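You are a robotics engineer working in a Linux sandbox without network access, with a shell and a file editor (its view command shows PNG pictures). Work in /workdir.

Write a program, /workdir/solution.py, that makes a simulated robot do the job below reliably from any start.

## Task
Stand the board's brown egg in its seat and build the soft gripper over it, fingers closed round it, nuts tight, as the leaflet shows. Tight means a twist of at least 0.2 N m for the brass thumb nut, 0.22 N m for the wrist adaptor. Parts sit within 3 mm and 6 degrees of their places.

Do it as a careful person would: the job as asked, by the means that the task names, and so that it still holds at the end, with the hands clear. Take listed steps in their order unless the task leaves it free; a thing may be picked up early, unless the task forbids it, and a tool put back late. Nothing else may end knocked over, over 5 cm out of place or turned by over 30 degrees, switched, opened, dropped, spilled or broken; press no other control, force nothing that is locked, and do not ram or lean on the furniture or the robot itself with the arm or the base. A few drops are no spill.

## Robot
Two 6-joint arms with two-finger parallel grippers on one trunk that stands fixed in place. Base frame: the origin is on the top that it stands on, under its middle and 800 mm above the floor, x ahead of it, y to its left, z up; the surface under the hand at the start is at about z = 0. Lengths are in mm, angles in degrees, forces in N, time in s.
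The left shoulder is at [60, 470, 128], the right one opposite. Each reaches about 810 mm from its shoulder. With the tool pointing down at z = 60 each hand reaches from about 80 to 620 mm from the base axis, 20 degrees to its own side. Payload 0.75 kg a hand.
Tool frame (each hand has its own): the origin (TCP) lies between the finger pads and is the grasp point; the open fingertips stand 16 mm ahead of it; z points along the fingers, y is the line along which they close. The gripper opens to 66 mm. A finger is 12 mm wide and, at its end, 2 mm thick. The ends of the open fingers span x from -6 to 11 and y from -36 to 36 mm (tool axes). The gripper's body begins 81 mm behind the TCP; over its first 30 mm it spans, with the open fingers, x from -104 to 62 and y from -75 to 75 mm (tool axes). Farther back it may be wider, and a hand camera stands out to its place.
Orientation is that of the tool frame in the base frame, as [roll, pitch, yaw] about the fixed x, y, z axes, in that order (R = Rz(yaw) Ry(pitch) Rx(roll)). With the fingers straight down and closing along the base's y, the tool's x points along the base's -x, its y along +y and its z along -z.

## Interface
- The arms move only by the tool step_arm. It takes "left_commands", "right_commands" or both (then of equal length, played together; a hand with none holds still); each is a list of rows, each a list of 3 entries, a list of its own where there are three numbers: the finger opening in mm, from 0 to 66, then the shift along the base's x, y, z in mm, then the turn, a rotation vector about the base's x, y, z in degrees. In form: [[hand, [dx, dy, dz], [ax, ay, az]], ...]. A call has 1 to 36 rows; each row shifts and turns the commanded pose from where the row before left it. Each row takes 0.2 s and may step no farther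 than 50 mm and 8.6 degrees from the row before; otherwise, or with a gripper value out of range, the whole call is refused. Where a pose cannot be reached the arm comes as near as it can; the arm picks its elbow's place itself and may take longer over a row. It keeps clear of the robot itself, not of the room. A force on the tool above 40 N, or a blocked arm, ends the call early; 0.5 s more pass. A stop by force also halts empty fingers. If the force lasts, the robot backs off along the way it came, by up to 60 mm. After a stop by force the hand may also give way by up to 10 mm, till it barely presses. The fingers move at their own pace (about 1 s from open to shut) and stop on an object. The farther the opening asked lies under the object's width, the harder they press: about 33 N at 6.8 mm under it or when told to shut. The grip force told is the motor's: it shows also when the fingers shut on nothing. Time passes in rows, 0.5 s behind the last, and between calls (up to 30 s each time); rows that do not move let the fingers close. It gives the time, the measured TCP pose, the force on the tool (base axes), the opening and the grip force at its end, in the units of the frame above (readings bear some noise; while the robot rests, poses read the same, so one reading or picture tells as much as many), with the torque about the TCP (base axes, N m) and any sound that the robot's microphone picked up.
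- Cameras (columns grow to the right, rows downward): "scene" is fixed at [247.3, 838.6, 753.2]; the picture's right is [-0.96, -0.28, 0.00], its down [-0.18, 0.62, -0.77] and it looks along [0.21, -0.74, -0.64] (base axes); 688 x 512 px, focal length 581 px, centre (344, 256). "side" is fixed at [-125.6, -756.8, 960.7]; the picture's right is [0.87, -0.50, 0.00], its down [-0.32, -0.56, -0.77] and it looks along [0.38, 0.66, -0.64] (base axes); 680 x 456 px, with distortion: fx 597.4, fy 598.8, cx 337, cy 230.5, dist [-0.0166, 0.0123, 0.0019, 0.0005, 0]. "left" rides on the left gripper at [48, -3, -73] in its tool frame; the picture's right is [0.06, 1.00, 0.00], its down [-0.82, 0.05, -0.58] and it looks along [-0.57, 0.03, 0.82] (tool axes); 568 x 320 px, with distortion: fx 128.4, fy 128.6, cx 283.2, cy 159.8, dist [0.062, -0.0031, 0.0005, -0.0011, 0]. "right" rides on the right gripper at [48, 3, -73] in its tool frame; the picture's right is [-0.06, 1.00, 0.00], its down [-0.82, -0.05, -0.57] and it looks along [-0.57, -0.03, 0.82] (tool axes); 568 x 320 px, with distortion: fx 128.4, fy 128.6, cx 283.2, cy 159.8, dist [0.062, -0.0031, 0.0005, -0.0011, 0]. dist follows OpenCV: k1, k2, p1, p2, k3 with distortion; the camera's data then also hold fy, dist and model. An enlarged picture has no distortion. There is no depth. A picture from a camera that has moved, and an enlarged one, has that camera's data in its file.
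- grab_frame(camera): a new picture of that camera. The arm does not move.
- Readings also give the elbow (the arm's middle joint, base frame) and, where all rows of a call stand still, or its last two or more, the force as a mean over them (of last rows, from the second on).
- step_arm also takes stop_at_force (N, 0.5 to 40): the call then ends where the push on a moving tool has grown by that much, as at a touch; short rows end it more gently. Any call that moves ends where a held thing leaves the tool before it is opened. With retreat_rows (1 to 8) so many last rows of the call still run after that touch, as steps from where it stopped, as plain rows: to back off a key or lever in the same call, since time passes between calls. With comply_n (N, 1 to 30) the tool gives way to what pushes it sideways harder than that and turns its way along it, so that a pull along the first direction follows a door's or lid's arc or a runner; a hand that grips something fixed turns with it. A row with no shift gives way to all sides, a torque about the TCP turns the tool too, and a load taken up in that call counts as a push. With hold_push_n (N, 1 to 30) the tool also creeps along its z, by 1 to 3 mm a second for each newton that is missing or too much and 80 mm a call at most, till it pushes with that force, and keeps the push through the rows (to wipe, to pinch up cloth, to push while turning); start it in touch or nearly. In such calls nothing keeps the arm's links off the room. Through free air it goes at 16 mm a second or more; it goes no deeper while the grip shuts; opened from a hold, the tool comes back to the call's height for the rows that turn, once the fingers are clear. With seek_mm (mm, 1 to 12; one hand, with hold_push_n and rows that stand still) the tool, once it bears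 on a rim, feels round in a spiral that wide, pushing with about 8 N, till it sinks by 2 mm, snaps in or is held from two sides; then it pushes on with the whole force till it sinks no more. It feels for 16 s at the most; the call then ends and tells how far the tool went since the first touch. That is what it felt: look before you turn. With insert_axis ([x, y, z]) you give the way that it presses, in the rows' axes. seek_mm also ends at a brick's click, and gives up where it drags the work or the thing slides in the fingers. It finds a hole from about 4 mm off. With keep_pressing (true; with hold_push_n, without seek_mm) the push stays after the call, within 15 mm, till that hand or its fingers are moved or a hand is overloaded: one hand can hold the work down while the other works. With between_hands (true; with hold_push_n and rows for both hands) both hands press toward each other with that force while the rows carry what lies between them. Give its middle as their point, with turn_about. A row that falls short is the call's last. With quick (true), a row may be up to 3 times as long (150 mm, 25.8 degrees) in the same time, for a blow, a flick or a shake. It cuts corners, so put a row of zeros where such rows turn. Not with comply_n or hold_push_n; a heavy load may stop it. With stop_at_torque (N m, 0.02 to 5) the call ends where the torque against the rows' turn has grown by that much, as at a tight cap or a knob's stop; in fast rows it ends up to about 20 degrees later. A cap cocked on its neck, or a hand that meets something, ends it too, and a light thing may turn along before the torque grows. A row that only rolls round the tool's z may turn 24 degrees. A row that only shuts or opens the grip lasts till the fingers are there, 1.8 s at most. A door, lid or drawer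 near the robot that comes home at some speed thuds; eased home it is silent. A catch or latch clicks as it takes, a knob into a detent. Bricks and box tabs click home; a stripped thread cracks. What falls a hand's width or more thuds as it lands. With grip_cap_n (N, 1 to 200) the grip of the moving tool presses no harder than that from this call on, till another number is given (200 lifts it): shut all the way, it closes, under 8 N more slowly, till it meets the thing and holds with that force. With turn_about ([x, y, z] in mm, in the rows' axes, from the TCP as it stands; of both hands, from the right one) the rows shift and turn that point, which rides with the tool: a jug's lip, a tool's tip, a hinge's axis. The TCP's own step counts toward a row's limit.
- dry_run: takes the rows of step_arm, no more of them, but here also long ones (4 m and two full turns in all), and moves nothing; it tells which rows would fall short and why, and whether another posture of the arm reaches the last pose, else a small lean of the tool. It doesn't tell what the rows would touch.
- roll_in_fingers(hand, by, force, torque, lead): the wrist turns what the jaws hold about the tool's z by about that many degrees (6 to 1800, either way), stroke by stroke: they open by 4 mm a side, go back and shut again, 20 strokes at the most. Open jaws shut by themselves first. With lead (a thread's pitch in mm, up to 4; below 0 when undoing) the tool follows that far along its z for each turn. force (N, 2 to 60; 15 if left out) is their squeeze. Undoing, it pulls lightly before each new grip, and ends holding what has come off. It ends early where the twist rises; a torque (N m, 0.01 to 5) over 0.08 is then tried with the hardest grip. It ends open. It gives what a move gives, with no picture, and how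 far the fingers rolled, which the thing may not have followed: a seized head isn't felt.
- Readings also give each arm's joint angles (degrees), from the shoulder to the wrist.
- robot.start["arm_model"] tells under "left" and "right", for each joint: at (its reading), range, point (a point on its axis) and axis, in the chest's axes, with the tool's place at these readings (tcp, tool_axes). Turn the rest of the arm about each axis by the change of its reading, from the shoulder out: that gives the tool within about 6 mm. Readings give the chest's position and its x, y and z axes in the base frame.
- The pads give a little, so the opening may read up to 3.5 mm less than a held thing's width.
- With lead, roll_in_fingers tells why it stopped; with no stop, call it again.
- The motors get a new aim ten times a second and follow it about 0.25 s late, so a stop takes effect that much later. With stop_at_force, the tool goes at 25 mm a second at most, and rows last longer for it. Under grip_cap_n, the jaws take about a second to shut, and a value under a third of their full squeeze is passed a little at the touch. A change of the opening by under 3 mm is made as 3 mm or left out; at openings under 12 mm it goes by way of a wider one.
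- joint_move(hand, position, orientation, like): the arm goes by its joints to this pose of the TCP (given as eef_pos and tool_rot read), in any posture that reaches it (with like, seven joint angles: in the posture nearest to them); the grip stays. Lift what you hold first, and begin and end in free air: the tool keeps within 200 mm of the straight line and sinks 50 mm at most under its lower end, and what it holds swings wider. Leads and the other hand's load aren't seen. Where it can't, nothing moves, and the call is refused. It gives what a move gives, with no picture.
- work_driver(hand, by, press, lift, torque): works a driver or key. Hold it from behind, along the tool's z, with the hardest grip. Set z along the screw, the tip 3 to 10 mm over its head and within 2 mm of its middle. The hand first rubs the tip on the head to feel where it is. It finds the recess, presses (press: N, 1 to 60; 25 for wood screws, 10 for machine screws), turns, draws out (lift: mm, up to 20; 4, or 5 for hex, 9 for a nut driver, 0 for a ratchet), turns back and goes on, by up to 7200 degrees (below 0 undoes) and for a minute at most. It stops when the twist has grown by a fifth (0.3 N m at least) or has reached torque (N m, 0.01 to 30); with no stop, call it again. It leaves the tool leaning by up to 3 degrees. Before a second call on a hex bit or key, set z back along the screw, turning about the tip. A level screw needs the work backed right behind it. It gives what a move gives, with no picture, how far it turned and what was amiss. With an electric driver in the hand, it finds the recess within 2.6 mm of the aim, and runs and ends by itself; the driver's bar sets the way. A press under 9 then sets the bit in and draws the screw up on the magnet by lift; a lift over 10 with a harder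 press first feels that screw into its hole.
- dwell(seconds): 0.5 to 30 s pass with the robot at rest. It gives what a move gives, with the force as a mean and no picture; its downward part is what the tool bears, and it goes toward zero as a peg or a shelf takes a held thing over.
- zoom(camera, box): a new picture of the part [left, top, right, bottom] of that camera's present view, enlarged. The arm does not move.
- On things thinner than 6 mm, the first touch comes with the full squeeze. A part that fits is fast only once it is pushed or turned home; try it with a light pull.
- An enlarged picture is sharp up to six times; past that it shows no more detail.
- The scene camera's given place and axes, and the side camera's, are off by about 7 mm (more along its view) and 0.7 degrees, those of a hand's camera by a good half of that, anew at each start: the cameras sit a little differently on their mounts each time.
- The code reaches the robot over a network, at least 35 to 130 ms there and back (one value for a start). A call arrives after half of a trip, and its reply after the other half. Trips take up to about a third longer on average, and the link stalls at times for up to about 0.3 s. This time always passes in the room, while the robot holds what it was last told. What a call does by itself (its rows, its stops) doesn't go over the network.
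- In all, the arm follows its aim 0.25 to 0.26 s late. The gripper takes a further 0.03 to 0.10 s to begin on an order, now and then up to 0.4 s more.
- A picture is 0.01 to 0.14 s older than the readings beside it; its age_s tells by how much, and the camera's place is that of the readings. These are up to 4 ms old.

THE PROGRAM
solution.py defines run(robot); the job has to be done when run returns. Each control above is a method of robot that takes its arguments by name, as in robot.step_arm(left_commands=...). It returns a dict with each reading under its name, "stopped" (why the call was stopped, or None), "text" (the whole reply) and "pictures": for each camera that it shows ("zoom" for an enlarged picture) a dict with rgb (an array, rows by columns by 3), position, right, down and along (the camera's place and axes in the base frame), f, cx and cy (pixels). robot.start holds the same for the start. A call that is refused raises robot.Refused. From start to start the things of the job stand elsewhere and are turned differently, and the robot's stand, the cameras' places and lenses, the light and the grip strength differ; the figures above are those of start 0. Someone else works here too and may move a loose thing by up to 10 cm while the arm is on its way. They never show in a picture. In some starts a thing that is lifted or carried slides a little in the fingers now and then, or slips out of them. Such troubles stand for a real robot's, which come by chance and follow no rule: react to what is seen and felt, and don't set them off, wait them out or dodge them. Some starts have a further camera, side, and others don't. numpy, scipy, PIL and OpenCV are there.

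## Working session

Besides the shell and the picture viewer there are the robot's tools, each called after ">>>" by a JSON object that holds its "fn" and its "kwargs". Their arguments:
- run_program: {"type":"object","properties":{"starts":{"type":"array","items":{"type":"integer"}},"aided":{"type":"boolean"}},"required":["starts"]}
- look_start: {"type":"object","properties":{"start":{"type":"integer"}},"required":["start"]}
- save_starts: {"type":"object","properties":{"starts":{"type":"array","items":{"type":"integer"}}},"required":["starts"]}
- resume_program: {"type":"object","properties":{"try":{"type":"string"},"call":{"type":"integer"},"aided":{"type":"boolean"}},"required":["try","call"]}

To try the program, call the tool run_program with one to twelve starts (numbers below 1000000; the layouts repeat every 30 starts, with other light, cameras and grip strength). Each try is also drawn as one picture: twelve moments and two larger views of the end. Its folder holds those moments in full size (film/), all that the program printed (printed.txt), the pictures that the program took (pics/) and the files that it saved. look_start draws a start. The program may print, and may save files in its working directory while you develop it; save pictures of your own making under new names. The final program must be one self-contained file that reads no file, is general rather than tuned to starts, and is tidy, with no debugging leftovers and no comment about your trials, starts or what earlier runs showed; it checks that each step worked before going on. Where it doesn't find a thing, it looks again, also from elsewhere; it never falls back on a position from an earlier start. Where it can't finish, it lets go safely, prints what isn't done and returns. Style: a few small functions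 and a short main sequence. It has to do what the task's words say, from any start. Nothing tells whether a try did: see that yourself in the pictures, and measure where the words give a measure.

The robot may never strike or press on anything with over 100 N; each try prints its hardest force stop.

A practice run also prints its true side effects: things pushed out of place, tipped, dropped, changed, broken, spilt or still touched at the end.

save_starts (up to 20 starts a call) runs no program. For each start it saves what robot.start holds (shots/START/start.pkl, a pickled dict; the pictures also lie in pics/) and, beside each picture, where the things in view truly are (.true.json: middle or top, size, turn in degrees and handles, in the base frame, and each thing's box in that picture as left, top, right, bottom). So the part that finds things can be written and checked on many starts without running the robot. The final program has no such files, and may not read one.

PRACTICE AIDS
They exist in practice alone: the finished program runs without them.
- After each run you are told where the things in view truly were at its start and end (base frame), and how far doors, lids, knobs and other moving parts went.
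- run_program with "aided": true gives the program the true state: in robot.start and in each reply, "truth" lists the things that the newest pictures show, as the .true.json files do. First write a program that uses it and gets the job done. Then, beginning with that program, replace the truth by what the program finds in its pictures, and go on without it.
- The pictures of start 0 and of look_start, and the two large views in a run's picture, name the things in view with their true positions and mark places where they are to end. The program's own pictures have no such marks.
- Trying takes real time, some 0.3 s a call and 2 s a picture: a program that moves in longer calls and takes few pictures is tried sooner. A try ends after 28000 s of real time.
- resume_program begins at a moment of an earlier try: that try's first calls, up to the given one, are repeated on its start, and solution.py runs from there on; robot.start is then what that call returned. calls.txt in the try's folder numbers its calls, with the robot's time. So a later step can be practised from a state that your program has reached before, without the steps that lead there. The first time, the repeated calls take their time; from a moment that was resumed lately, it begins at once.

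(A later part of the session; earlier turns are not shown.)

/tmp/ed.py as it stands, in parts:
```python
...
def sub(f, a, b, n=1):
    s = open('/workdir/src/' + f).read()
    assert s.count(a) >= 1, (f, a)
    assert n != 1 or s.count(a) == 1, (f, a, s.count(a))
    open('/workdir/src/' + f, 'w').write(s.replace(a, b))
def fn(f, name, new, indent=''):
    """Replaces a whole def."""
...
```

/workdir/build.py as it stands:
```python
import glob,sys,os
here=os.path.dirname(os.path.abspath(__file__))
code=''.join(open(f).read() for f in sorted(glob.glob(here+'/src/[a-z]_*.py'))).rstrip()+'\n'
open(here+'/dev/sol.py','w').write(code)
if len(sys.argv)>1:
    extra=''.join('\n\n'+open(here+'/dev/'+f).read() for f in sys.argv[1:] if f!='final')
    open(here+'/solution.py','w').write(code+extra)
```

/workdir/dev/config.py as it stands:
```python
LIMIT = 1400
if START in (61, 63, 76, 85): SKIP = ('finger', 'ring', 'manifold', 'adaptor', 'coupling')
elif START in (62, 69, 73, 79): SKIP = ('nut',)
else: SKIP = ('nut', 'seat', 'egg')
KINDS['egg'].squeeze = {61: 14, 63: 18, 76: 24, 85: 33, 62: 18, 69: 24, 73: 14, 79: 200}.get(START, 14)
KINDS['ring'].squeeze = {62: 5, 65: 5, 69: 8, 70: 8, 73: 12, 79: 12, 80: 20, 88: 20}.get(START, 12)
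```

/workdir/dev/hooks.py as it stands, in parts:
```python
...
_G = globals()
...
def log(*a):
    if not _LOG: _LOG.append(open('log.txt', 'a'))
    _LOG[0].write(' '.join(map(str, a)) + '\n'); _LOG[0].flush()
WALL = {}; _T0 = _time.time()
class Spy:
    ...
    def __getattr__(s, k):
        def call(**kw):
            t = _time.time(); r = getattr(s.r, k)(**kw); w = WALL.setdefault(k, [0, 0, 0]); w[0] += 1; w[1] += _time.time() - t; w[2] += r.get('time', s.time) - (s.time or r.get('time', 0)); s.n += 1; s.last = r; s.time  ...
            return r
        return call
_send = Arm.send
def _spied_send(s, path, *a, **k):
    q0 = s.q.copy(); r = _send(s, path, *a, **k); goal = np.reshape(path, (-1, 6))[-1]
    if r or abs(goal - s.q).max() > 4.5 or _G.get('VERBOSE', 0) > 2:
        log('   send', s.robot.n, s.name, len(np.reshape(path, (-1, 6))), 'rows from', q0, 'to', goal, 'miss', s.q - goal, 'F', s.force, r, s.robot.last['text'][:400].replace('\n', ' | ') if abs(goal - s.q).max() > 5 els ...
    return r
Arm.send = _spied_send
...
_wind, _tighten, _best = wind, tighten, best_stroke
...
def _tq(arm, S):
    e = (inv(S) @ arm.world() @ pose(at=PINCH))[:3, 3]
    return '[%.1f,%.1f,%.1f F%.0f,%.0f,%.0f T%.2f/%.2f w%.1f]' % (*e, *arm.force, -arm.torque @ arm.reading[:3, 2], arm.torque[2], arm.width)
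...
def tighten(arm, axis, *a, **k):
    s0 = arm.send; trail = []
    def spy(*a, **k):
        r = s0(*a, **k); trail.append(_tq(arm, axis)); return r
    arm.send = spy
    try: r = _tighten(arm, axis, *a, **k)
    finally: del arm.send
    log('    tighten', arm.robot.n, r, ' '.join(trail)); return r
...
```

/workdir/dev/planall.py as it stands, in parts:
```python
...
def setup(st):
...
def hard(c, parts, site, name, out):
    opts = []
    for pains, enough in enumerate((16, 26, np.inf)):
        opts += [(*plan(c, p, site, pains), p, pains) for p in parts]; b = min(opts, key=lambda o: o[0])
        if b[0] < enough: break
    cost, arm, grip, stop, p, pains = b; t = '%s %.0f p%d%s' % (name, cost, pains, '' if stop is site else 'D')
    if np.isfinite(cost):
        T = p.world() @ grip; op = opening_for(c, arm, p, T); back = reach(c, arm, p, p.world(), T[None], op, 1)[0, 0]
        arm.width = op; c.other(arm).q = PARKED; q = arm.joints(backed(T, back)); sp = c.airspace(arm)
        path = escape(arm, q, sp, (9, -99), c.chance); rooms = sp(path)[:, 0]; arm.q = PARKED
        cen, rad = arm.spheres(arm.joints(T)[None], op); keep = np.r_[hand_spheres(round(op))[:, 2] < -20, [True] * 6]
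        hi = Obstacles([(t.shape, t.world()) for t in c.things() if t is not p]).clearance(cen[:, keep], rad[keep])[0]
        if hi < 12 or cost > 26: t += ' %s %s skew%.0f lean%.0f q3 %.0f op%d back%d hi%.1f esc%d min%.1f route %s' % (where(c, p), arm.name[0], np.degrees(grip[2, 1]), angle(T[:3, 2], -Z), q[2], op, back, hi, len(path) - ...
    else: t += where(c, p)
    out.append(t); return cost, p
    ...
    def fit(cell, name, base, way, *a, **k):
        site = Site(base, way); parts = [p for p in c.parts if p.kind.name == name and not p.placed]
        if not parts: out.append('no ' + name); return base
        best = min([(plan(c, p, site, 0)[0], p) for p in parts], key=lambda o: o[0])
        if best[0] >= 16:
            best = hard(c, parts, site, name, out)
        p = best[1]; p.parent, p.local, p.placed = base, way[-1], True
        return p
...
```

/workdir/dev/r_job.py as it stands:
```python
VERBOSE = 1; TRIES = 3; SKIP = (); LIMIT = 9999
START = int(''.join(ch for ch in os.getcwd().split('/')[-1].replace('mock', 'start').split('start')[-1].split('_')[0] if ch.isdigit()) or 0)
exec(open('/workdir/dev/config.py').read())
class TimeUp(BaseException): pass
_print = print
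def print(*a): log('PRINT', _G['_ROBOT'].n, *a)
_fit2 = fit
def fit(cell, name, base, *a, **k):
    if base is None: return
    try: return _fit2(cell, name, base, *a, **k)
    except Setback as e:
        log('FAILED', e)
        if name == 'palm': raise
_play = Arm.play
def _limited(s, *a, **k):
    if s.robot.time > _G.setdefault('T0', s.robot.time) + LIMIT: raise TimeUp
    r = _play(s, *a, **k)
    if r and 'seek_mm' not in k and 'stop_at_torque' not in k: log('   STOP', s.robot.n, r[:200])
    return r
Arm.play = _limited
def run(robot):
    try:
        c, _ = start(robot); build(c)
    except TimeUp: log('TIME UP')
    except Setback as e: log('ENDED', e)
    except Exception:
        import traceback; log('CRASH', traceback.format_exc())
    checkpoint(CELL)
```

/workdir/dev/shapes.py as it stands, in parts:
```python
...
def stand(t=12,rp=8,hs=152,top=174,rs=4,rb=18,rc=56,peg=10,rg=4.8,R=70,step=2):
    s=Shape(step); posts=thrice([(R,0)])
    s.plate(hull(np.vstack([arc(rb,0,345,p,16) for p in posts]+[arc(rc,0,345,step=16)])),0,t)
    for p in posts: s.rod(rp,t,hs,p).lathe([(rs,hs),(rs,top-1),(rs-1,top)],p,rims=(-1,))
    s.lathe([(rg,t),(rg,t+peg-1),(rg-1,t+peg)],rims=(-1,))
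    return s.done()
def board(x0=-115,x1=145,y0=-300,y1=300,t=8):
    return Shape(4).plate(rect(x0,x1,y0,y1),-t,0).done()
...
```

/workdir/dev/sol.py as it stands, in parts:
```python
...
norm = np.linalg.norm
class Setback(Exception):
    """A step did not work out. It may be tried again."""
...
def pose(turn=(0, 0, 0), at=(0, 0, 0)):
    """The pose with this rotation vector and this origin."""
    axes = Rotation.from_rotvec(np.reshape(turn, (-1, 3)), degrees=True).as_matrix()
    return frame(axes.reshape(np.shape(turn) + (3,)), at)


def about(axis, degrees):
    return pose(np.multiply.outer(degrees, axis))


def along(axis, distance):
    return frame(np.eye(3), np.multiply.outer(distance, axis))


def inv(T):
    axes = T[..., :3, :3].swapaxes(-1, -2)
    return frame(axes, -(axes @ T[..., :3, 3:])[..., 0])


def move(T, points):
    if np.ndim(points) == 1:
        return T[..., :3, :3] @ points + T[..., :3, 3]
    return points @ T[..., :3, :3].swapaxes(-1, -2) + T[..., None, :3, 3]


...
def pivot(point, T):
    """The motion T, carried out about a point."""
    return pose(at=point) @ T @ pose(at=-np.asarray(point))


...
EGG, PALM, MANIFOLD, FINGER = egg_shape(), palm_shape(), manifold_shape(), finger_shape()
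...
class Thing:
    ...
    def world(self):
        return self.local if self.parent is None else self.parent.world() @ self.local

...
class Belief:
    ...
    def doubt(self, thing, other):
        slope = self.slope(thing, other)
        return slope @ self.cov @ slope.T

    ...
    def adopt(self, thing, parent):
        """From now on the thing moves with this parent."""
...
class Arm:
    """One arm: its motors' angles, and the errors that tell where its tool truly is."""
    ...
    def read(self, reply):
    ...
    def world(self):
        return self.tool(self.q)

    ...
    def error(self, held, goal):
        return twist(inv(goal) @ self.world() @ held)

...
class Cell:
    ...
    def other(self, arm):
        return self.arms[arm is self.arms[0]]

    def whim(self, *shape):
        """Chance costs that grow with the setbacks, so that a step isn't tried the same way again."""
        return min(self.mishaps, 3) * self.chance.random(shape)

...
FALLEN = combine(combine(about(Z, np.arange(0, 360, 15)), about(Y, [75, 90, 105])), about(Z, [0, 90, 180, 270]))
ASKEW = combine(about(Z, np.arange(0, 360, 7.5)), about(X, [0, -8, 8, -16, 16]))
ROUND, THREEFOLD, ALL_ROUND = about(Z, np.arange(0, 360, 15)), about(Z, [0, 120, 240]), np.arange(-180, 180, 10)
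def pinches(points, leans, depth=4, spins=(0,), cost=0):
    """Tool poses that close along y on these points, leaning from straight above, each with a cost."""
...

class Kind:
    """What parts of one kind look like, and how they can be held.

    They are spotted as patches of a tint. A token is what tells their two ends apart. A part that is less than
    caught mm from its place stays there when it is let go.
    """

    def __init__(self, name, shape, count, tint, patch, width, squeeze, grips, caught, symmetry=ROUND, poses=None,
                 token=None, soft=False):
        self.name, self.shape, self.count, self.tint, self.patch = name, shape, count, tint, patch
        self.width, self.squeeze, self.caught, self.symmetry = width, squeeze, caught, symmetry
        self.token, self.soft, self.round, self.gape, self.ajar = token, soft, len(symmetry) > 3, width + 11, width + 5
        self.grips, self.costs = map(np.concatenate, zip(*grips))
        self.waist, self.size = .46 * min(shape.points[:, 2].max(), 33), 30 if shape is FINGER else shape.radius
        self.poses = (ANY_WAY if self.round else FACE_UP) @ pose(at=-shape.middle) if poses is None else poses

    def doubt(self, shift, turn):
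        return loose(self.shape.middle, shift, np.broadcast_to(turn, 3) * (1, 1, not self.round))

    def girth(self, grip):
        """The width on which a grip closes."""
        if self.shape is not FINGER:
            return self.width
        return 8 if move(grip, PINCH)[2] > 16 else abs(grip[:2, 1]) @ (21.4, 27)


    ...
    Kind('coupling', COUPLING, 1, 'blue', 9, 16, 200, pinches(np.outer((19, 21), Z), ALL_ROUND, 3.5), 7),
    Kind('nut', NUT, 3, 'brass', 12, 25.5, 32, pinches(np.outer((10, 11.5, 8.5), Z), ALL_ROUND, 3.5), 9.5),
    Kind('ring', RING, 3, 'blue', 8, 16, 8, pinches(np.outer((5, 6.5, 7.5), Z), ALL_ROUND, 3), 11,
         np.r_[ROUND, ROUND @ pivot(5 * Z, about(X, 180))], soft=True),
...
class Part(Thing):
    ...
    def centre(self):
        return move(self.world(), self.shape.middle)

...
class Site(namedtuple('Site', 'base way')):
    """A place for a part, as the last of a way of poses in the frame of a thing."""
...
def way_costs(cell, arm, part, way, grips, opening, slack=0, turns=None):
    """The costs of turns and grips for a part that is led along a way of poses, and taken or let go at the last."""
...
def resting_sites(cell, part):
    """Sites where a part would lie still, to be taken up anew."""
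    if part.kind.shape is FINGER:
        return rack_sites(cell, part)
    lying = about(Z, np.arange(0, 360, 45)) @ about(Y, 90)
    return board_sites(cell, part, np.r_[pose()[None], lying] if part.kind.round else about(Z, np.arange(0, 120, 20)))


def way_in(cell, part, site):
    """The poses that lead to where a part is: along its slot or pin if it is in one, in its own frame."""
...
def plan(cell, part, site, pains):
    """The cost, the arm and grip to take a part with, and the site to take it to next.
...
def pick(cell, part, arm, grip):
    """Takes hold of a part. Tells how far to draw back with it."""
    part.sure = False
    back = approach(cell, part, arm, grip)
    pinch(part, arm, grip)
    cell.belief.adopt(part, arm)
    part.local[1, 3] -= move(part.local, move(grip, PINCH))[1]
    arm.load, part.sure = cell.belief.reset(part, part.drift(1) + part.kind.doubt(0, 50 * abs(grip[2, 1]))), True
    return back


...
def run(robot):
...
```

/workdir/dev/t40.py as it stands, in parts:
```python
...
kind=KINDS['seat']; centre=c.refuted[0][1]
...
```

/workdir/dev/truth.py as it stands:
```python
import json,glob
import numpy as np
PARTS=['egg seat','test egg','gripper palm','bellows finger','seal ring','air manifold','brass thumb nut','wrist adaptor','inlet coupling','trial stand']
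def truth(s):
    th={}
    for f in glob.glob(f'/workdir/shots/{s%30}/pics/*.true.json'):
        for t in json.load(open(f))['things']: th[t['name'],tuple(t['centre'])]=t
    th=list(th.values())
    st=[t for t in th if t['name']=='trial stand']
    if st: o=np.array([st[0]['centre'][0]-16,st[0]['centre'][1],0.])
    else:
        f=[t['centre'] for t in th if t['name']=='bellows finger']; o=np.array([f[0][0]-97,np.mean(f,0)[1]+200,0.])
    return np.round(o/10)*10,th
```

View /workdir/runs/046_start15/pics/000_scene.png

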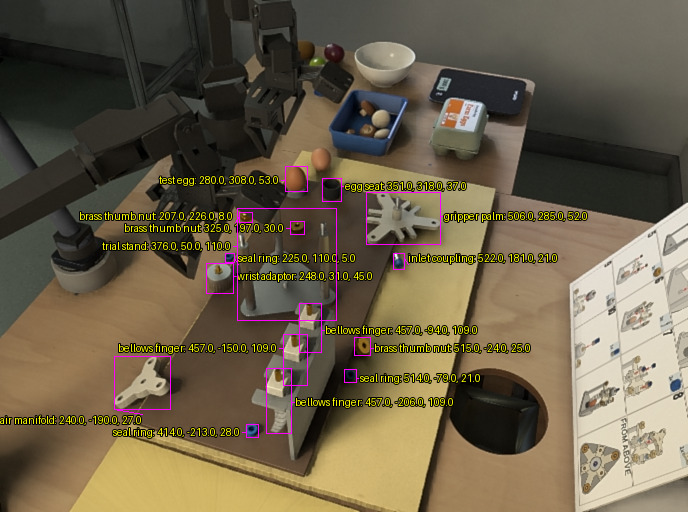

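View /workdir/runs/046_start15/pics/000_side.png

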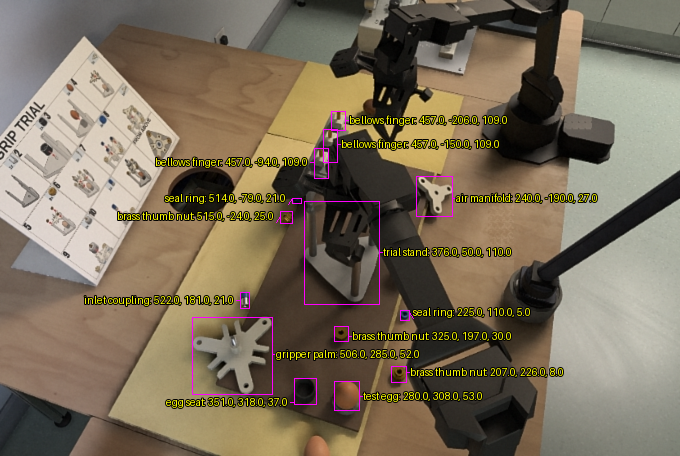

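```bash
cd /workdir; export OMP_NUM_THREADS=1; cat /tmp/ed.py; cat > /tmp/e1.py <<'EOF'
exec(open('/tmp/ed.py').read())
sub('h_parts', "about(X, [0, -8, 8, -16, 16]))", "about(X, [0, -8, 8, -16, 16, -25, 25]))")
sub('h_parts', '''class Kind:''', '''def face_pinches(height):
    """Tool poses that close on the two ends of a round part, whose middle is at this height."""
    (tools, costs), = pinches([0 * Z], [0], spins=(0, 180), cost=2)
    return [(along(Z, height) @ about(X, 90) @ tools, costs)]


class Kind:''')
sub('h_parts', '''        if self.shape is not FINGER:
            return self.width
''', '''        if self.shape is not FINGER:
            return self.width if abs(grip[2, 1]) < .7 else np.ptp(self.shape.points[:, 2])
''')
sub('h_parts', "pinches(np.outer((10, 11.5, 8.5), Z), ALL_ROUND, 3.5), 9.5),", "pinches(np.outer((10, 11.5, 8.5), Z), ALL_ROUND, 3.5) + face_pinches(7.5), 9.5),")
sub('h_parts', "pinches(np.outer((5, 6.5, 7.5), Z), ALL_ROUND, 3), 11,", "pinches(np.outer((5, 6.5, 7.5), Z), ALL_ROUND, 3) + face_pinches(5), 11,")
sub('i_handling', "part.kind.doubt(0, 50 * abs(grip[2, 1]))), True", "part.kind.doubt(0, 50 * askew)), True")
sub('i_handling', '''    cell.belief.adopt(part, arm)
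''', '''    cell.belief.adopt(part, arm)
    askew = abs(grip[2, 1]) * norm(grip[:2, 1])
''')
sub('i_handling', "enumerate((16, 26, np.inf))", "enumerate((16, 19, np.inf))")
EOF
python3 /tmp/e1.py; sed -i 's/(16, 26, np.inf)/(16, 19, np.inf)/' dev/planall.py; python3 build.py; cd dev; (python3 planall.py 22 26 25 29 0 1 > /tmp/p1.txt 2>&1 &  python3 planall.py 27 4 12 18 21 24 > /tmp/p2.txt 2>&1; wait); cat /tmp/p1.txt /tmp/p2.txt; cat mock.py
```

```text
import re
def sub(f, a, b, n=1):
    s = open('/workdir/src/' + f).read()
    assert s.count(a) >= 1, (f, a)
    assert n != 1 or s.count(a) == 1, (f, a, s.count(a))
    open('/workdir/src/' + f, 'w').write(s.replace(a, b))
def fn(f, name, new, indent=''):
    """Replaces a whole def."""
    s = open('/workdir/src/' + f).read()
    m = re.search(r'^%sdef %s\(.*?(?=^\n%s(?:%s\S|\Z)|^\n\n\S|\n*\Z)' % (indent, name, '' if indent else '\n', indent), s, re.S | re.M)
    assert m, (f, name)
    tail = s[m.end():]
    new = new.strip('\n') + ('\n' if tail.strip() else '') if new.strip() else ''
    if not new: tail = tail[1 if indent else 2:]
    open('/workdir/src/' + f, 'w').write(s[:m.start()] + new + tail)
Still running in the background as job /tmp/bash_jobs.1000/926541661c59 (pid 10877).Traceback (most recent call last):
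  File "/tmp/e1.py", line 2, in <module>
    sub('h_parts', "about(X, [0, -8, 8, -16, 16]))", "about(X, [0, -8, 8, -16, 16, -25, 25]))")
    ~~~^^^^^^^^^^^^^^^^^^^^^^^^^^^^^^^^^^^^^^^^^^^^^^^^^^^^^^^^^^^^^^^^^^^^^^^^^^^^^^^^^^^^^^^^
  File "<string>", line 3, in sub
FileNotFoundError: [Errno 2] No such file or directory: '/workdir/src/h_parts'
```

```bash
kill -- -$(cat /tmp/bash_jobs.1000/926541661c59/pid); cd /workdir; export OMP_NUM_THREADS=1; sed -i "s#'/workdir/src/' + f#'/workdir/src/' + f.replace('.py', '') + '.py'#g" /tmp/ed.py; python3 /tmp/e1.py && python3 build.py && cat dev/mock.py; cat /tmp/p1.txt /tmp/p2.txt
```

```text
"""python3 mock.py START : runs /workdir/solution.py's logic against a perfect robot, with vision stubbed."""
import sys, os, pickle, json
st = int(sys.argv[1]); os.makedirs('/tmp/mock%d' % st, exist_ok=True); os.chdir('/tmp/mock%d' % st)
if os.path.exists('log.txt'): os.remove('log.txt')
sys.path.insert(0, '/workdir/dev')
exec(open('/workdir/solution.py').read())
from truth import truth
class Mock:
    class Refused(Exception): pass
    def __init__(s):
        s.start = pickle.load(open('/workdir/shots/%d/start.pkl' % (st % 30), 'rb')); s.r = {k: v for k, v in s.start.items() if k != 'pictures'}; s.turned = 0; s.cmd = {}
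    def sag(s, arm, q):
        _, fore, tool = links(arm.shoulder, arm.side, q + .01 * np.eye(7, 6, -1)); h = .05 * fore[..., 2, 3] + .145 * move(tool, -96 * Z)[..., 2]
        return (h[1:] - h[0]) / .01 / STIFFNESS
    def step_arm(s, **k):
        name = 'left' if 'left_commands' in k else 'right'; rows = k[name + '_commands']; arm = [a for a in CELL.arms if a.name == name][0]
        assert 1 <= len(rows) <= 36; json.dumps(k)
        lim = 3 if k.get('quick') else 1
        T = s.cmd.setdefault(name, links(arm.shoulder, arm.side, arm.q + s.sag(arm, arm.q))[2]); r = s.r = dict(s.r, stopped=None, text='')
        for o, d, a in rows:
            assert 0 <= o <= 66 and norm(d) <= 50 * lim and norm(a) <= 8.6 * lim, (o, d, a)
            T[:3, 3] += d; T[:3, :3] = pose(a)[:3, :3] @ T[:3, :3]
            if 'stop_at_torque' in k: s.turned += norm(a)
        r['time'] += .2 * len(rows) + .6; r[name + '_wrist_torque'] = [0, 0, .4 * (s.turned > 2200)]; r[name + '_wrist_force'] = [0, 0, 0]
        if 'stop_at_torque' in k and s.turned > 2200: r['stopped'] = 'torque'
        if 'hold_push_n' in k and arm.load is not None:
            ax = np.array(k['insert_axis']); T[:3, 3] += ax * ((GOAL - arm.load.world())[:3, 3] @ ax - 6 * (arm.load.kind.name in ('nut', 'adaptor'))); s.turned = 0
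        q = joint_angles(arm.shoulder, arm.side, T); P = links(arm.shoulder, arm.side, q - s.sag(arm, q))[2]
        if o < 1:
            near = arm.load or min(CELL.parts, key=lambda p: norm(p.centre() - move(arm.world(), PINCH))); o = near.kind.girth(inv(near.world()) @ arm.world()) - 1
        r[name + '_grip_width'] = o; r[name + '_eef_pos'] = P[:3, 3]; r[name + '_tool_rot'] = Rotation.from_matrix(P[:3, :3]).as_euler('xyz', degrees=True)
        return r
    def zoom(s, **k): s.r = dict(s.r, time=s.r['time'] + .3); return s.r
def snap(s, camera, centre=None, radius=None):
    if centre is not None: camera.box(centre, radius)
    s.robot.zoom(); import copy
    return s.stamp(copy.copy(camera.first), camera)
Cell.snap = snap; Cell.observe = lambda *a, **k: True; endwise = lambda *a: 99; Cell.sample_board = lambda *a: None
FRICTION = FRICTION * 1e-3
NAMES = {'egg seat': 'seat', 'test egg': 'egg', 'gripper palm': 'palm', 'seal ring': 'ring', 'air manifold': 'manifold', 'brass thumb nut': 'nut', 'wrist adaptor': 'adaptor', 'inlet coupling': 'coupling'}
o, things = truth(st)
def find_station(s):
    s.board.local = pose(at=o + 23 * Z)
    for t in (s.board, s.stand, s.station): s.belief.reset(t, spread(1, 1, 1, .1, .1, .1))
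Cell.find_station = find_station
def true_pose(kind, t):
    return about(Z, t['yaw'])[:3, :3], t
def true_pose(kind, t):
    tilt = t.get('tilt', 0)
    R = about(Z, t['yaw']) @ about(Y, tilt)
    pts = kind.shape.points
    return pose(at=np.array(t['centre'], float)) @ R @ pose(at=-(pts.min(0) + pts.max(0)) / 2)
def search(cell, views, spots):
    if len(cell.parts) > 3: return
    for t in things:
        if t['name'] in NAMES:
            kind = KINDS[NAMES[t['name']]]; Part(cell, kind, true_pose(kind, t))
def confirm(cell, part):
    views = []
    for _ in range(2): views.append(cell.examine(part.centre(), part.kind.shape.radius + 18, views, [part]))
    part.sure = True
SKIP = sys.argv[2].split(',') if len(sys.argv) > 2 else (); LIMIT = 9999; TRIES = 2
def save(*a): pass
run(Mock())
22 nut 17 p1D; ring inf p0[ 158. -254.   -2.] tilt 90
26 ring inf p0[ 153. -257.   -2.] tilt 90; ring inf p0[-128.  -88.  -16.] tilt 90
25 egg 18 p1D; nut 18 p1D [-146.  254.  -15.] tilt 180 l skew0 lean30 q3 111 op36 back50 hi7.9 esc0 min25.0 route True; ring inf p0[-126. -274.  -16.] tilt 90
29 nut inf p0[-131.  236.  -10.] tilt 90
0 finger 17 p1D; ring 19 p2 [ 158. -256.   -2.] tilt 90 r skew-16 lean60 q3 50 op21 back50 hi1.9 esc0 min25.0 route True
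1 ring 22 p2 [ 142. -144.    5.] tilt 0 r skew-8 lean21 q3 33 op27 back20 hi0.9 esc2 min3.9 route True; coupling 18 p0 [-23. 101.   7.] tilt 90 l skew0 lean50 q3 47 op27 back20 hi5.9 esc0 min10.9 route True
27 nut 17 p1D [-154.   28.  -15.] tilt 180 l skew0 lean30 q3 72 op36 back50 hi4.2 esc0 min19.9 route True; ring inf p0[ 157. -250.   -2.] tilt 90
4 ring inf p0[154. -86.  -1.] tilt 33; no ring
12 ring 16 p2 [135. -94.   5.] tilt 0 l skew-8 lean60 q3 39 op27 back50 hi0.4 esc0 min18.7 route True
18 ring 25 p2 [  86. -314.  -11.] tilt 90 r skew16 lean56 q3 143 op21 back20 hi0.6 esc1 min9.0 route True
21 ring 12 p2 [124. -50.   5.] tilt 0 r skew8 lean13 q3 31 op27 back50 hi7.8 esc0 min15.3 route True
24 nut 17 p1D [-170.   20.  -15.] tilt 180 l skew0 lean20 q3 110 op36 back50 hi7.6 esc0 min20.7 route True; ring 20 p2 [ 136. -241.    5.] tilt 0 r skew0 lean30 q3 27 op21 back20 hi1.3 esc1 min5.9 route True
bash: kill: (-10877) - No such process
```

```bash
cd /workdir/dev; export OMP_NUM_THREADS=1; cat > prof.py <<'EOF'
from planall import *
import cProfile, pstats
c = setup(22); p = min([p for p in c.parts if p.kind.name=='ring'], key=lambda p: norm(move(inv(c.board.world()), p.centre())[:2]-(158,-254)))
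site = Site(c.stand, pose(at=(-40,0,160.7)) @ along(Z,[38,16]))
for pains in (0,1,2):
    t=time.time(); r = plan(c,p,site,pains); print(pains, r[0], r[2][2,1], r[3] is site, time.time()-t)
cProfile.run('plan(c,p,site,2)', '/tmp/prof'); pstats.Stats('/tmp/prof').sort_stats('tottime').print_stats(8)
EOF
python3 prof.py
```

```text
0 20.84535153141715 -1.0 True 0.9982829093933105
1 20.84535153141715 -1.0 True 23.65289878845215
2 10.748079921472101 1.0 True 32.06938314437866
Fri Dec 25 16:15:57 2026    /tmp/prof

         3676562 function calls (3673672 primitive calls) in 35.873 seconds

   Ordered by: internal time
   List reduced from 267 to 8 due to restriction <8>

   ncalls  tottime  percall  cumtime  percall filename:lineno(function)
     1488   22.076    0.015   30.792    0.021 /workdir/dev/sol.py:998(clearance)
   254484    1.889    0.000    1.889    0.000 {built-in method builtins.abs}
   127232    1.638    0.000    1.638    0.000 {method 'searchsorted' of 'numpy.ndarray' objects}
     1488    1.382    0.001    1.382    0.001 {method 'argsort' of 'numpy.ndarray' objects}
   127248    1.367    0.000    1.367    0.000 {method 'nonzero' of 'numpy.ndarray' objects}
    20591    1.044    0.000    1.068    0.000 /workdir/dev/sol.py:61(move)
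    46256    0.650    0.000    0.650    0.000 {method 'reduce' of 'numpy.ufunc' objects}
     1488    0.358    0.000    0.887    0.001 /workdir/dev/sol.py:756(joint_angles)
```

```bash
cd /workdir; export OMP_NUM_THREADS=1; cat > /tmp/e2.py <<'EOF'
exec(open('/tmp/ed.py').read())
fn('i_handling', 'plan', '''
def plans(cell, part, site):
    """Ever more painstaking plans: the cost, the arm and grip to take a part with, and the site to take it to next.

    In the second it may be put down on the way. In the third the fingers may open less, and close on it askew.
    """
    def costs(way, opening, turns):
        return np.array([way_costs(cell, arm, part, way, kind.grips, opening, 0, turns) for arm in cell.arms])

    def best():
        own = kind.costs + 2 * kind.grips[:, 2, 2] + 5 + 2 * cell.whim(2, len(kind.grips))
        table = np.array([first.min(1)] + ends)
        hops = (table[:, None] + table + own).reshape(len(table), len(table), -1)
        total, after = dijkstra(hops.min(2), indices=1, return_predecessors=True)
        after = max(after[0], 1)
        side, k = divmod(hops[0, after].argmin(), len(kind.grips))
        return total[0], cell.arms[side], turns[first[side, :, k].argmin()] @ kind.grips[k], sites[after - 1], part

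    kind, start, turns = part.kind, part.world() @ way_in(cell, part, site), part.kind.symmetry
    first, sites, ends = costs(start, kind.gape, turns), [site], [costs(site.world(), kind.ajar, turns).min(1)]
    yield best()
    sites += resting_sites(cell, part)
    ends += [costs(other.world(), kind.gape, turns[::1 + kind.round]).min(1) for other in sites[1:]]
    yield best()
    turns = pivot(kind.waist * Z, ASKEW) if kind.round else turns
    first = costs(start, kind.ajar, turns) + 20 * norm(turns[:, 2:3, :2], axis=2)
    yield best()
''')
fn('i_handling', 'easiest', '''
def easiest(cell, parts, site):
    """The plan for the part that is easiest to bring to a site."""
    options = []
    for enough, more in zip((16, 19, np.inf), zip(*[plans(cell, part, site) for part in parts])):
        options += more
        best = min(options, key=lambda option: option[0])
        if best[0] < enough:
            return best[1:]
    raise Setback(f'no hand gets at the {parts[0].kind.name}')
''')
EOF
python3 /tmp/e2.py && python3 build.py && cd dev && python3 - <<'EOF'
s=open('planall.py').read()
s=s.replace("""    for pains, enough in enumerate((16, 19, np.inf)):
        opts += [(*plan(c, p, site, pains), p, pains) for p in parts]; b""","""    for pains, (enough, more) in enumerate(zip((16, 19, np.inf), zip(*[plans(c, p, site) for p in parts]))):
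        opts += [(*m, pains) for m in more]; b""").replace("(plan(c, p, site, 0)[0], p)","(next(plans(c, p, site))[0], p)")
open('planall.py','w').write(s)
EOF
(timeout 500 python3 planall.py 22 25 29 0 > /tmp/p1.txt 2>&1 &  timeout 500 python3 planall.py 27 26 18 4 > /tmp/p2.txt 2>&1; wait); cat /tmp/p1.txt /tmp/p2.txt
```

```text
22 nut 17 p1D; ring 18 p1D [ 158. -254.   -2.] tilt 90 r skew-57 lean15 q3 56 op27 back50 hi8.7 esc0 min20.4 route True
25 egg 19 p1D; nut 18 p1D [-146.  254.  -15.] tilt 180 l skew0 lean30 q3 111 op36 back50 hi7.9 esc0 min25.0 route True; ring inf p0[-126. -274.  -16.] tilt 90
29 nut 17 p1D
0 finger 17 p1D; ring 19 p2 [ 158. -256.   -2.] tilt 90 r skew-16 lean60 q3 50 op21 back50 hi1.9 esc0 min25.0 route True
27 nut 17 p1D [-154.   28.  -15.] tilt 180 l skew0 lean30 q3 72 op36 back50 hi4.2 esc0 min19.9 route True; ring 18 p1D [ 157. -250.   -2.] tilt 90 r skew57 lean15 q3 57 op27 back50 hi8.7 esc0 min22.5 route True
26 ring 18 p1D [ 153. -257.   -2.] tilt 90 r skew-57 lean15 q3 58 op27 back50 hi8.2 esc0 min18.5 route True; ring 22 p2D
18 ring 18 p2 [  86. -314.  -11.] tilt 90 r skew24 lean50 q3 145 op21 back75 hi3.6 esc0 min21.2 route True
4 ring inf p0[154. -86.  -1.] tilt 33; no ring
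```

```bash
cd /workdir; export OMP_NUM_THREADS=1; cat > /tmp/e3.py <<'EOF'
exec(open('/tmp/ed.py').read())
sub('h_parts', "pinches([0 * Z], [0], spins=(0, 180), cost=2)", "pinches(np.outer((0, 4, -4), X), [0], spins=(0, 180), cost=2)")
s=open('/workdir/dev/hooks.py').read()
s=s.replace("""s.n += 1; s.last = r; s.time = r.get('time', s.time)
""","""s.n += 1; s.last = r; s.time = r.get('time', s.time)
            if r.get('truth'): s.__dict__['truth'] = r['truth']
            for key in r:
                if 'sound' in key or 'heard' in key: log('   SOUND', s.n, key, r[key])
            if 'truth' not in k and k == 'step_arm' and not any('sound' in key or 'heard' in key for key in r):
                for line in r.get('text', '').split('\\n'):
                    if any(w in line for w in ('crack', 'thud', 'click', 'heard', 'sound')): log('   SOUND', s.n, line[:150])
""")
s=s.replace("""    s0 = arm.send; trail = []
    def spy(*a, **k):
        r = s0(*a, **k); trail.append(_tq(arm, axis)); return r
    arm.send = spy
    try: r = _tighten(arm, axis, *a, **k)
    finally: del arm.send""","""    s0 = arm.follow; trail = []
    def spy(*a, **k):
        r = s0(*a, **k); trail.append(_tq(arm, axis)); return r
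    arm.follow = spy
    try: r = _tighten(arm, axis, *a, **k)
    finally: del arm.follow""")
s+='''
_JOB = {'egg seat': 'seat', 'test egg': 'egg', 'gripper palm': 'palm', 'seal ring': 'ring', 'air manifold': 'manifold', 'brass thumb nut': 'nut', 'wrist adaptor': 'adaptor', 'inlet coupling': 'coupling', 'bellows finger': 'finger', 'trial stand': 'stand'}
def log_truth(cell, tag='', only=None):
    things = cell.robot.__dict__.get('truth')
    if not things: return
    if isinstance(things, dict): things = things.get('things', [])
    things = [t for t in things if t.get('name') in _JOB]; o = cell.stand.world()[:3, 3] * (1, 1, 0)
    for t in things:
        if t['name'] == 'trial stand': o = (np.array(t['centre']) - move(about(Z, t['yaw']), 16 * X)) * (1, 1, 0)
    log('    TRUTH', tag, '; '.join('%s %s y%d t%d' % (_JOB[t['name']], (np.array(t['centre']) - o * (t['name'] != 'trial stand')).round().astype(int).tolist(), t['yaw'], t.get('tilt', 0)) for t in things if norm((np.array(t['centre']) - o)[:2]) < 110 or _JOB[t['name']] == only))
_inspect2, _confirm2, _pinch = inspect, confirm, pinch
def inspect(cell, part, site):
    try: return _inspect2(cell, part, site)
    finally: log_truth(cell, 'inspect')
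_lead, _bearing = Arm.lead, Arm.bearing
def _spied_lead(s, held, goals, *a, **k):
    seen = []
    s.bearing = lambda axis: seen.append(_bearing(s, axis)) or seen[-1]
    try: return _lead(s, held, goals, *a, **k)
    finally:
        del s.bearing
        if max(seen, default=0) > 5: log('    lead', s.robot.n, s.name, 'bearing', np.array(seen), 'F', s.force, 'q', s.q)
Arm.lead = _spied_lead
def pinch(part, arm, grip, *a):
    n = arm.robot.n
    try: return _pinch(part, arm, grip, *a)
    finally:
        if not a: log('    pinch %d-%d' % (n, arm.robot.n), arm.error(inv(grip), part.world()), 'w %.1f' % arm.width, 'q', arm.q)
'''
open('/workdir/dev/hooks.py','w').write(s)
s=open('/workdir/dev/r_job.py').read()
s=s.replace("def print(*a): log('PRINT', _G['_ROBOT'].n, *a)","""def print(*a):
    import traceback
    log('PRINT', _G['_ROBOT'].n, *a)
    if sys.exc_info()[0] not in (None, Setback): log('CRASH', traceback.format_exc())
    elif sys.exc_info()[0]: log('    at', ' > '.join(f.name for f in traceback.extract_tb(sys.exc_info()[2]) if f.name not in ('g', 'spy') and f.name[0] != '_')); log_truth(CELL, 'setback')""")
open('/workdir/dev/r_job.py','w').write(s)
open('/workdir/dev/config.py','w').write("LIMIT = 3600\nTIGHT = {92: .7, 95: .7, 98: .9}.get(START, .48)\n")
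EOF
python3 /tmp/e3.py && python3 build.py hooks.py r_job.py && python3 build.py && cd dev && (timeout 560 python3 mock.py 25 > /tmp/m1.txt 2>&1 & timeout 560 python3 mock.py 9 > /tmp/m2.txt 2>&1; wait); tail -5 /tmp/m1.txt /tmp/m2.txt; for n in 25 9; do grep -E "^(FIT|PRINT|FAILED|ENDED|TIME|CRASH|   STOP|    at)" /tmp/mock$n/log.txt | tr '\n' ';'; grep CHECKP /tmp/mock$n/log.txt | tail -1; done; grep -h -i "microphone\|sound\|heard" /workdir/runs/04[345]*/calls.txt | head -5
```

```text
FIT seat 1;FIT egg 1;FIT palm 1;FIT nut 1;FIT nut 2;FIT nut 3;FIT finger 1;FIT finger 2;FIT finger 3;FIT ring 1;FIT ring 2;FIT ring 3;FIT manifold 1;FIT adaptor 1;FIT coupling 1;CHECKPOINT 1690 t 1799 wall 127 cpu 84 {'step_arm': [1189, 3, 1645], 'zoom': [501, 0, 150]}
FIT seat 1;FIT egg 1;FIT palm 1;FIT nut 1;FIT nut 2;FIT nut 3;FIT finger 1;FIT finger 2;FIT finger 3;FIT ring 1;FIT ring 2;FIT ring 3;FIT manifold 1;FIT adaptor 1;FIT coupling 1;CHECKPOINT 1607 t 1710 wall 88 cpu 54 {'step_arm': [1126, 4, 1562], 'zoom': [481, 0, 144]}tail: option used in invalid context -- 5
```

```bash
cd /workdir; grep -rhi "thud\|click\|crack" runs/*/calls.txt runs/*/printed.txt runs/*/log.txt 2>/dev/null | cut -c1-250 | head -8; head -c 600 runs/043_start62/calls.txt; df -h /workdir | tail -1; du -sh runs; free -m
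```

```text
1 15.0 s step_arm
2 17.2 s step_arm
3 22.2 s step_arm
4 22.3 s grab_frame
5 22.5 s zoom
6 25.0 s step_arm
7 25.1 s grab_frame
8 25.3 s zoom
9 31.4 s step_arm
10 31.5 s grab_frame
11 31.7 s zoom
12 34.0 s step_arm
13 34.0 s grab_frame
14 34.3 s zoom
15 37.2 s step_arm
16 37.3 s grab_frame
17 37.5 s zoom
18 41.4 s step_arm
19 44.2 s step_arm
20 44.3 s grab_frame
21 44.5 s zoom
22 47.2 s step_arm
23 47.3 s grab_frame
24 47.5 s zoom
25 51.7 s step_arm
26 51.8 s grab_frame
27 52.0 s zoom
28 56.3 s step_arm
29 56.4 s grab_frame
30 56.6 s zoom
31 59.7 s step_arm
32 59.8 s grab_frame
33 60.0 s zoom
34/dev/vda        252G  5.6G   76G   7% /
4.0G	runs
               total        used        free      shared  buff/cache   available
Mem:            3984         342        3456          13         428        3642
Swap:              0           0           0
```

```bash
cd /workdir; python3 - <<'EOF'
s=open('/workdir/dev/hooks.py').read()
s=s.replace("""            for key in r:
""","""            for key in r:
                if key not in _KEYS: _KEYS.add(key); s.n > 12 and log('   KEY', s.n, key, str(r[key])[:100])
""").replace("WALL = {};","WALL = {}; _KEYS = set();")
open('/workdir/dev/hooks.py','w').write(s)
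EOF
python3 build.py hooks.py r_job.py; cd dev; OMP_NUM_THREADS=1 timeout 100 python3 mock.py 2 egg,nut,finger,ring,manifold,adaptor,coupling | tail -3; tail -2 /tmp/mock2/log.txt; cp -r /workdir/src /workdir/src_3
```

```text
CHECKPOINT 161 t 171 wall 11 cpu 8 {'step_arm': [95, 0, 148], 'zoom': [66, 0, 20]}
CHECKPOINT 161 t 171 wall 11 cpu 8 {'step_arm': [95, 0, 148], 'zoom': [66, 0, 20]}
```

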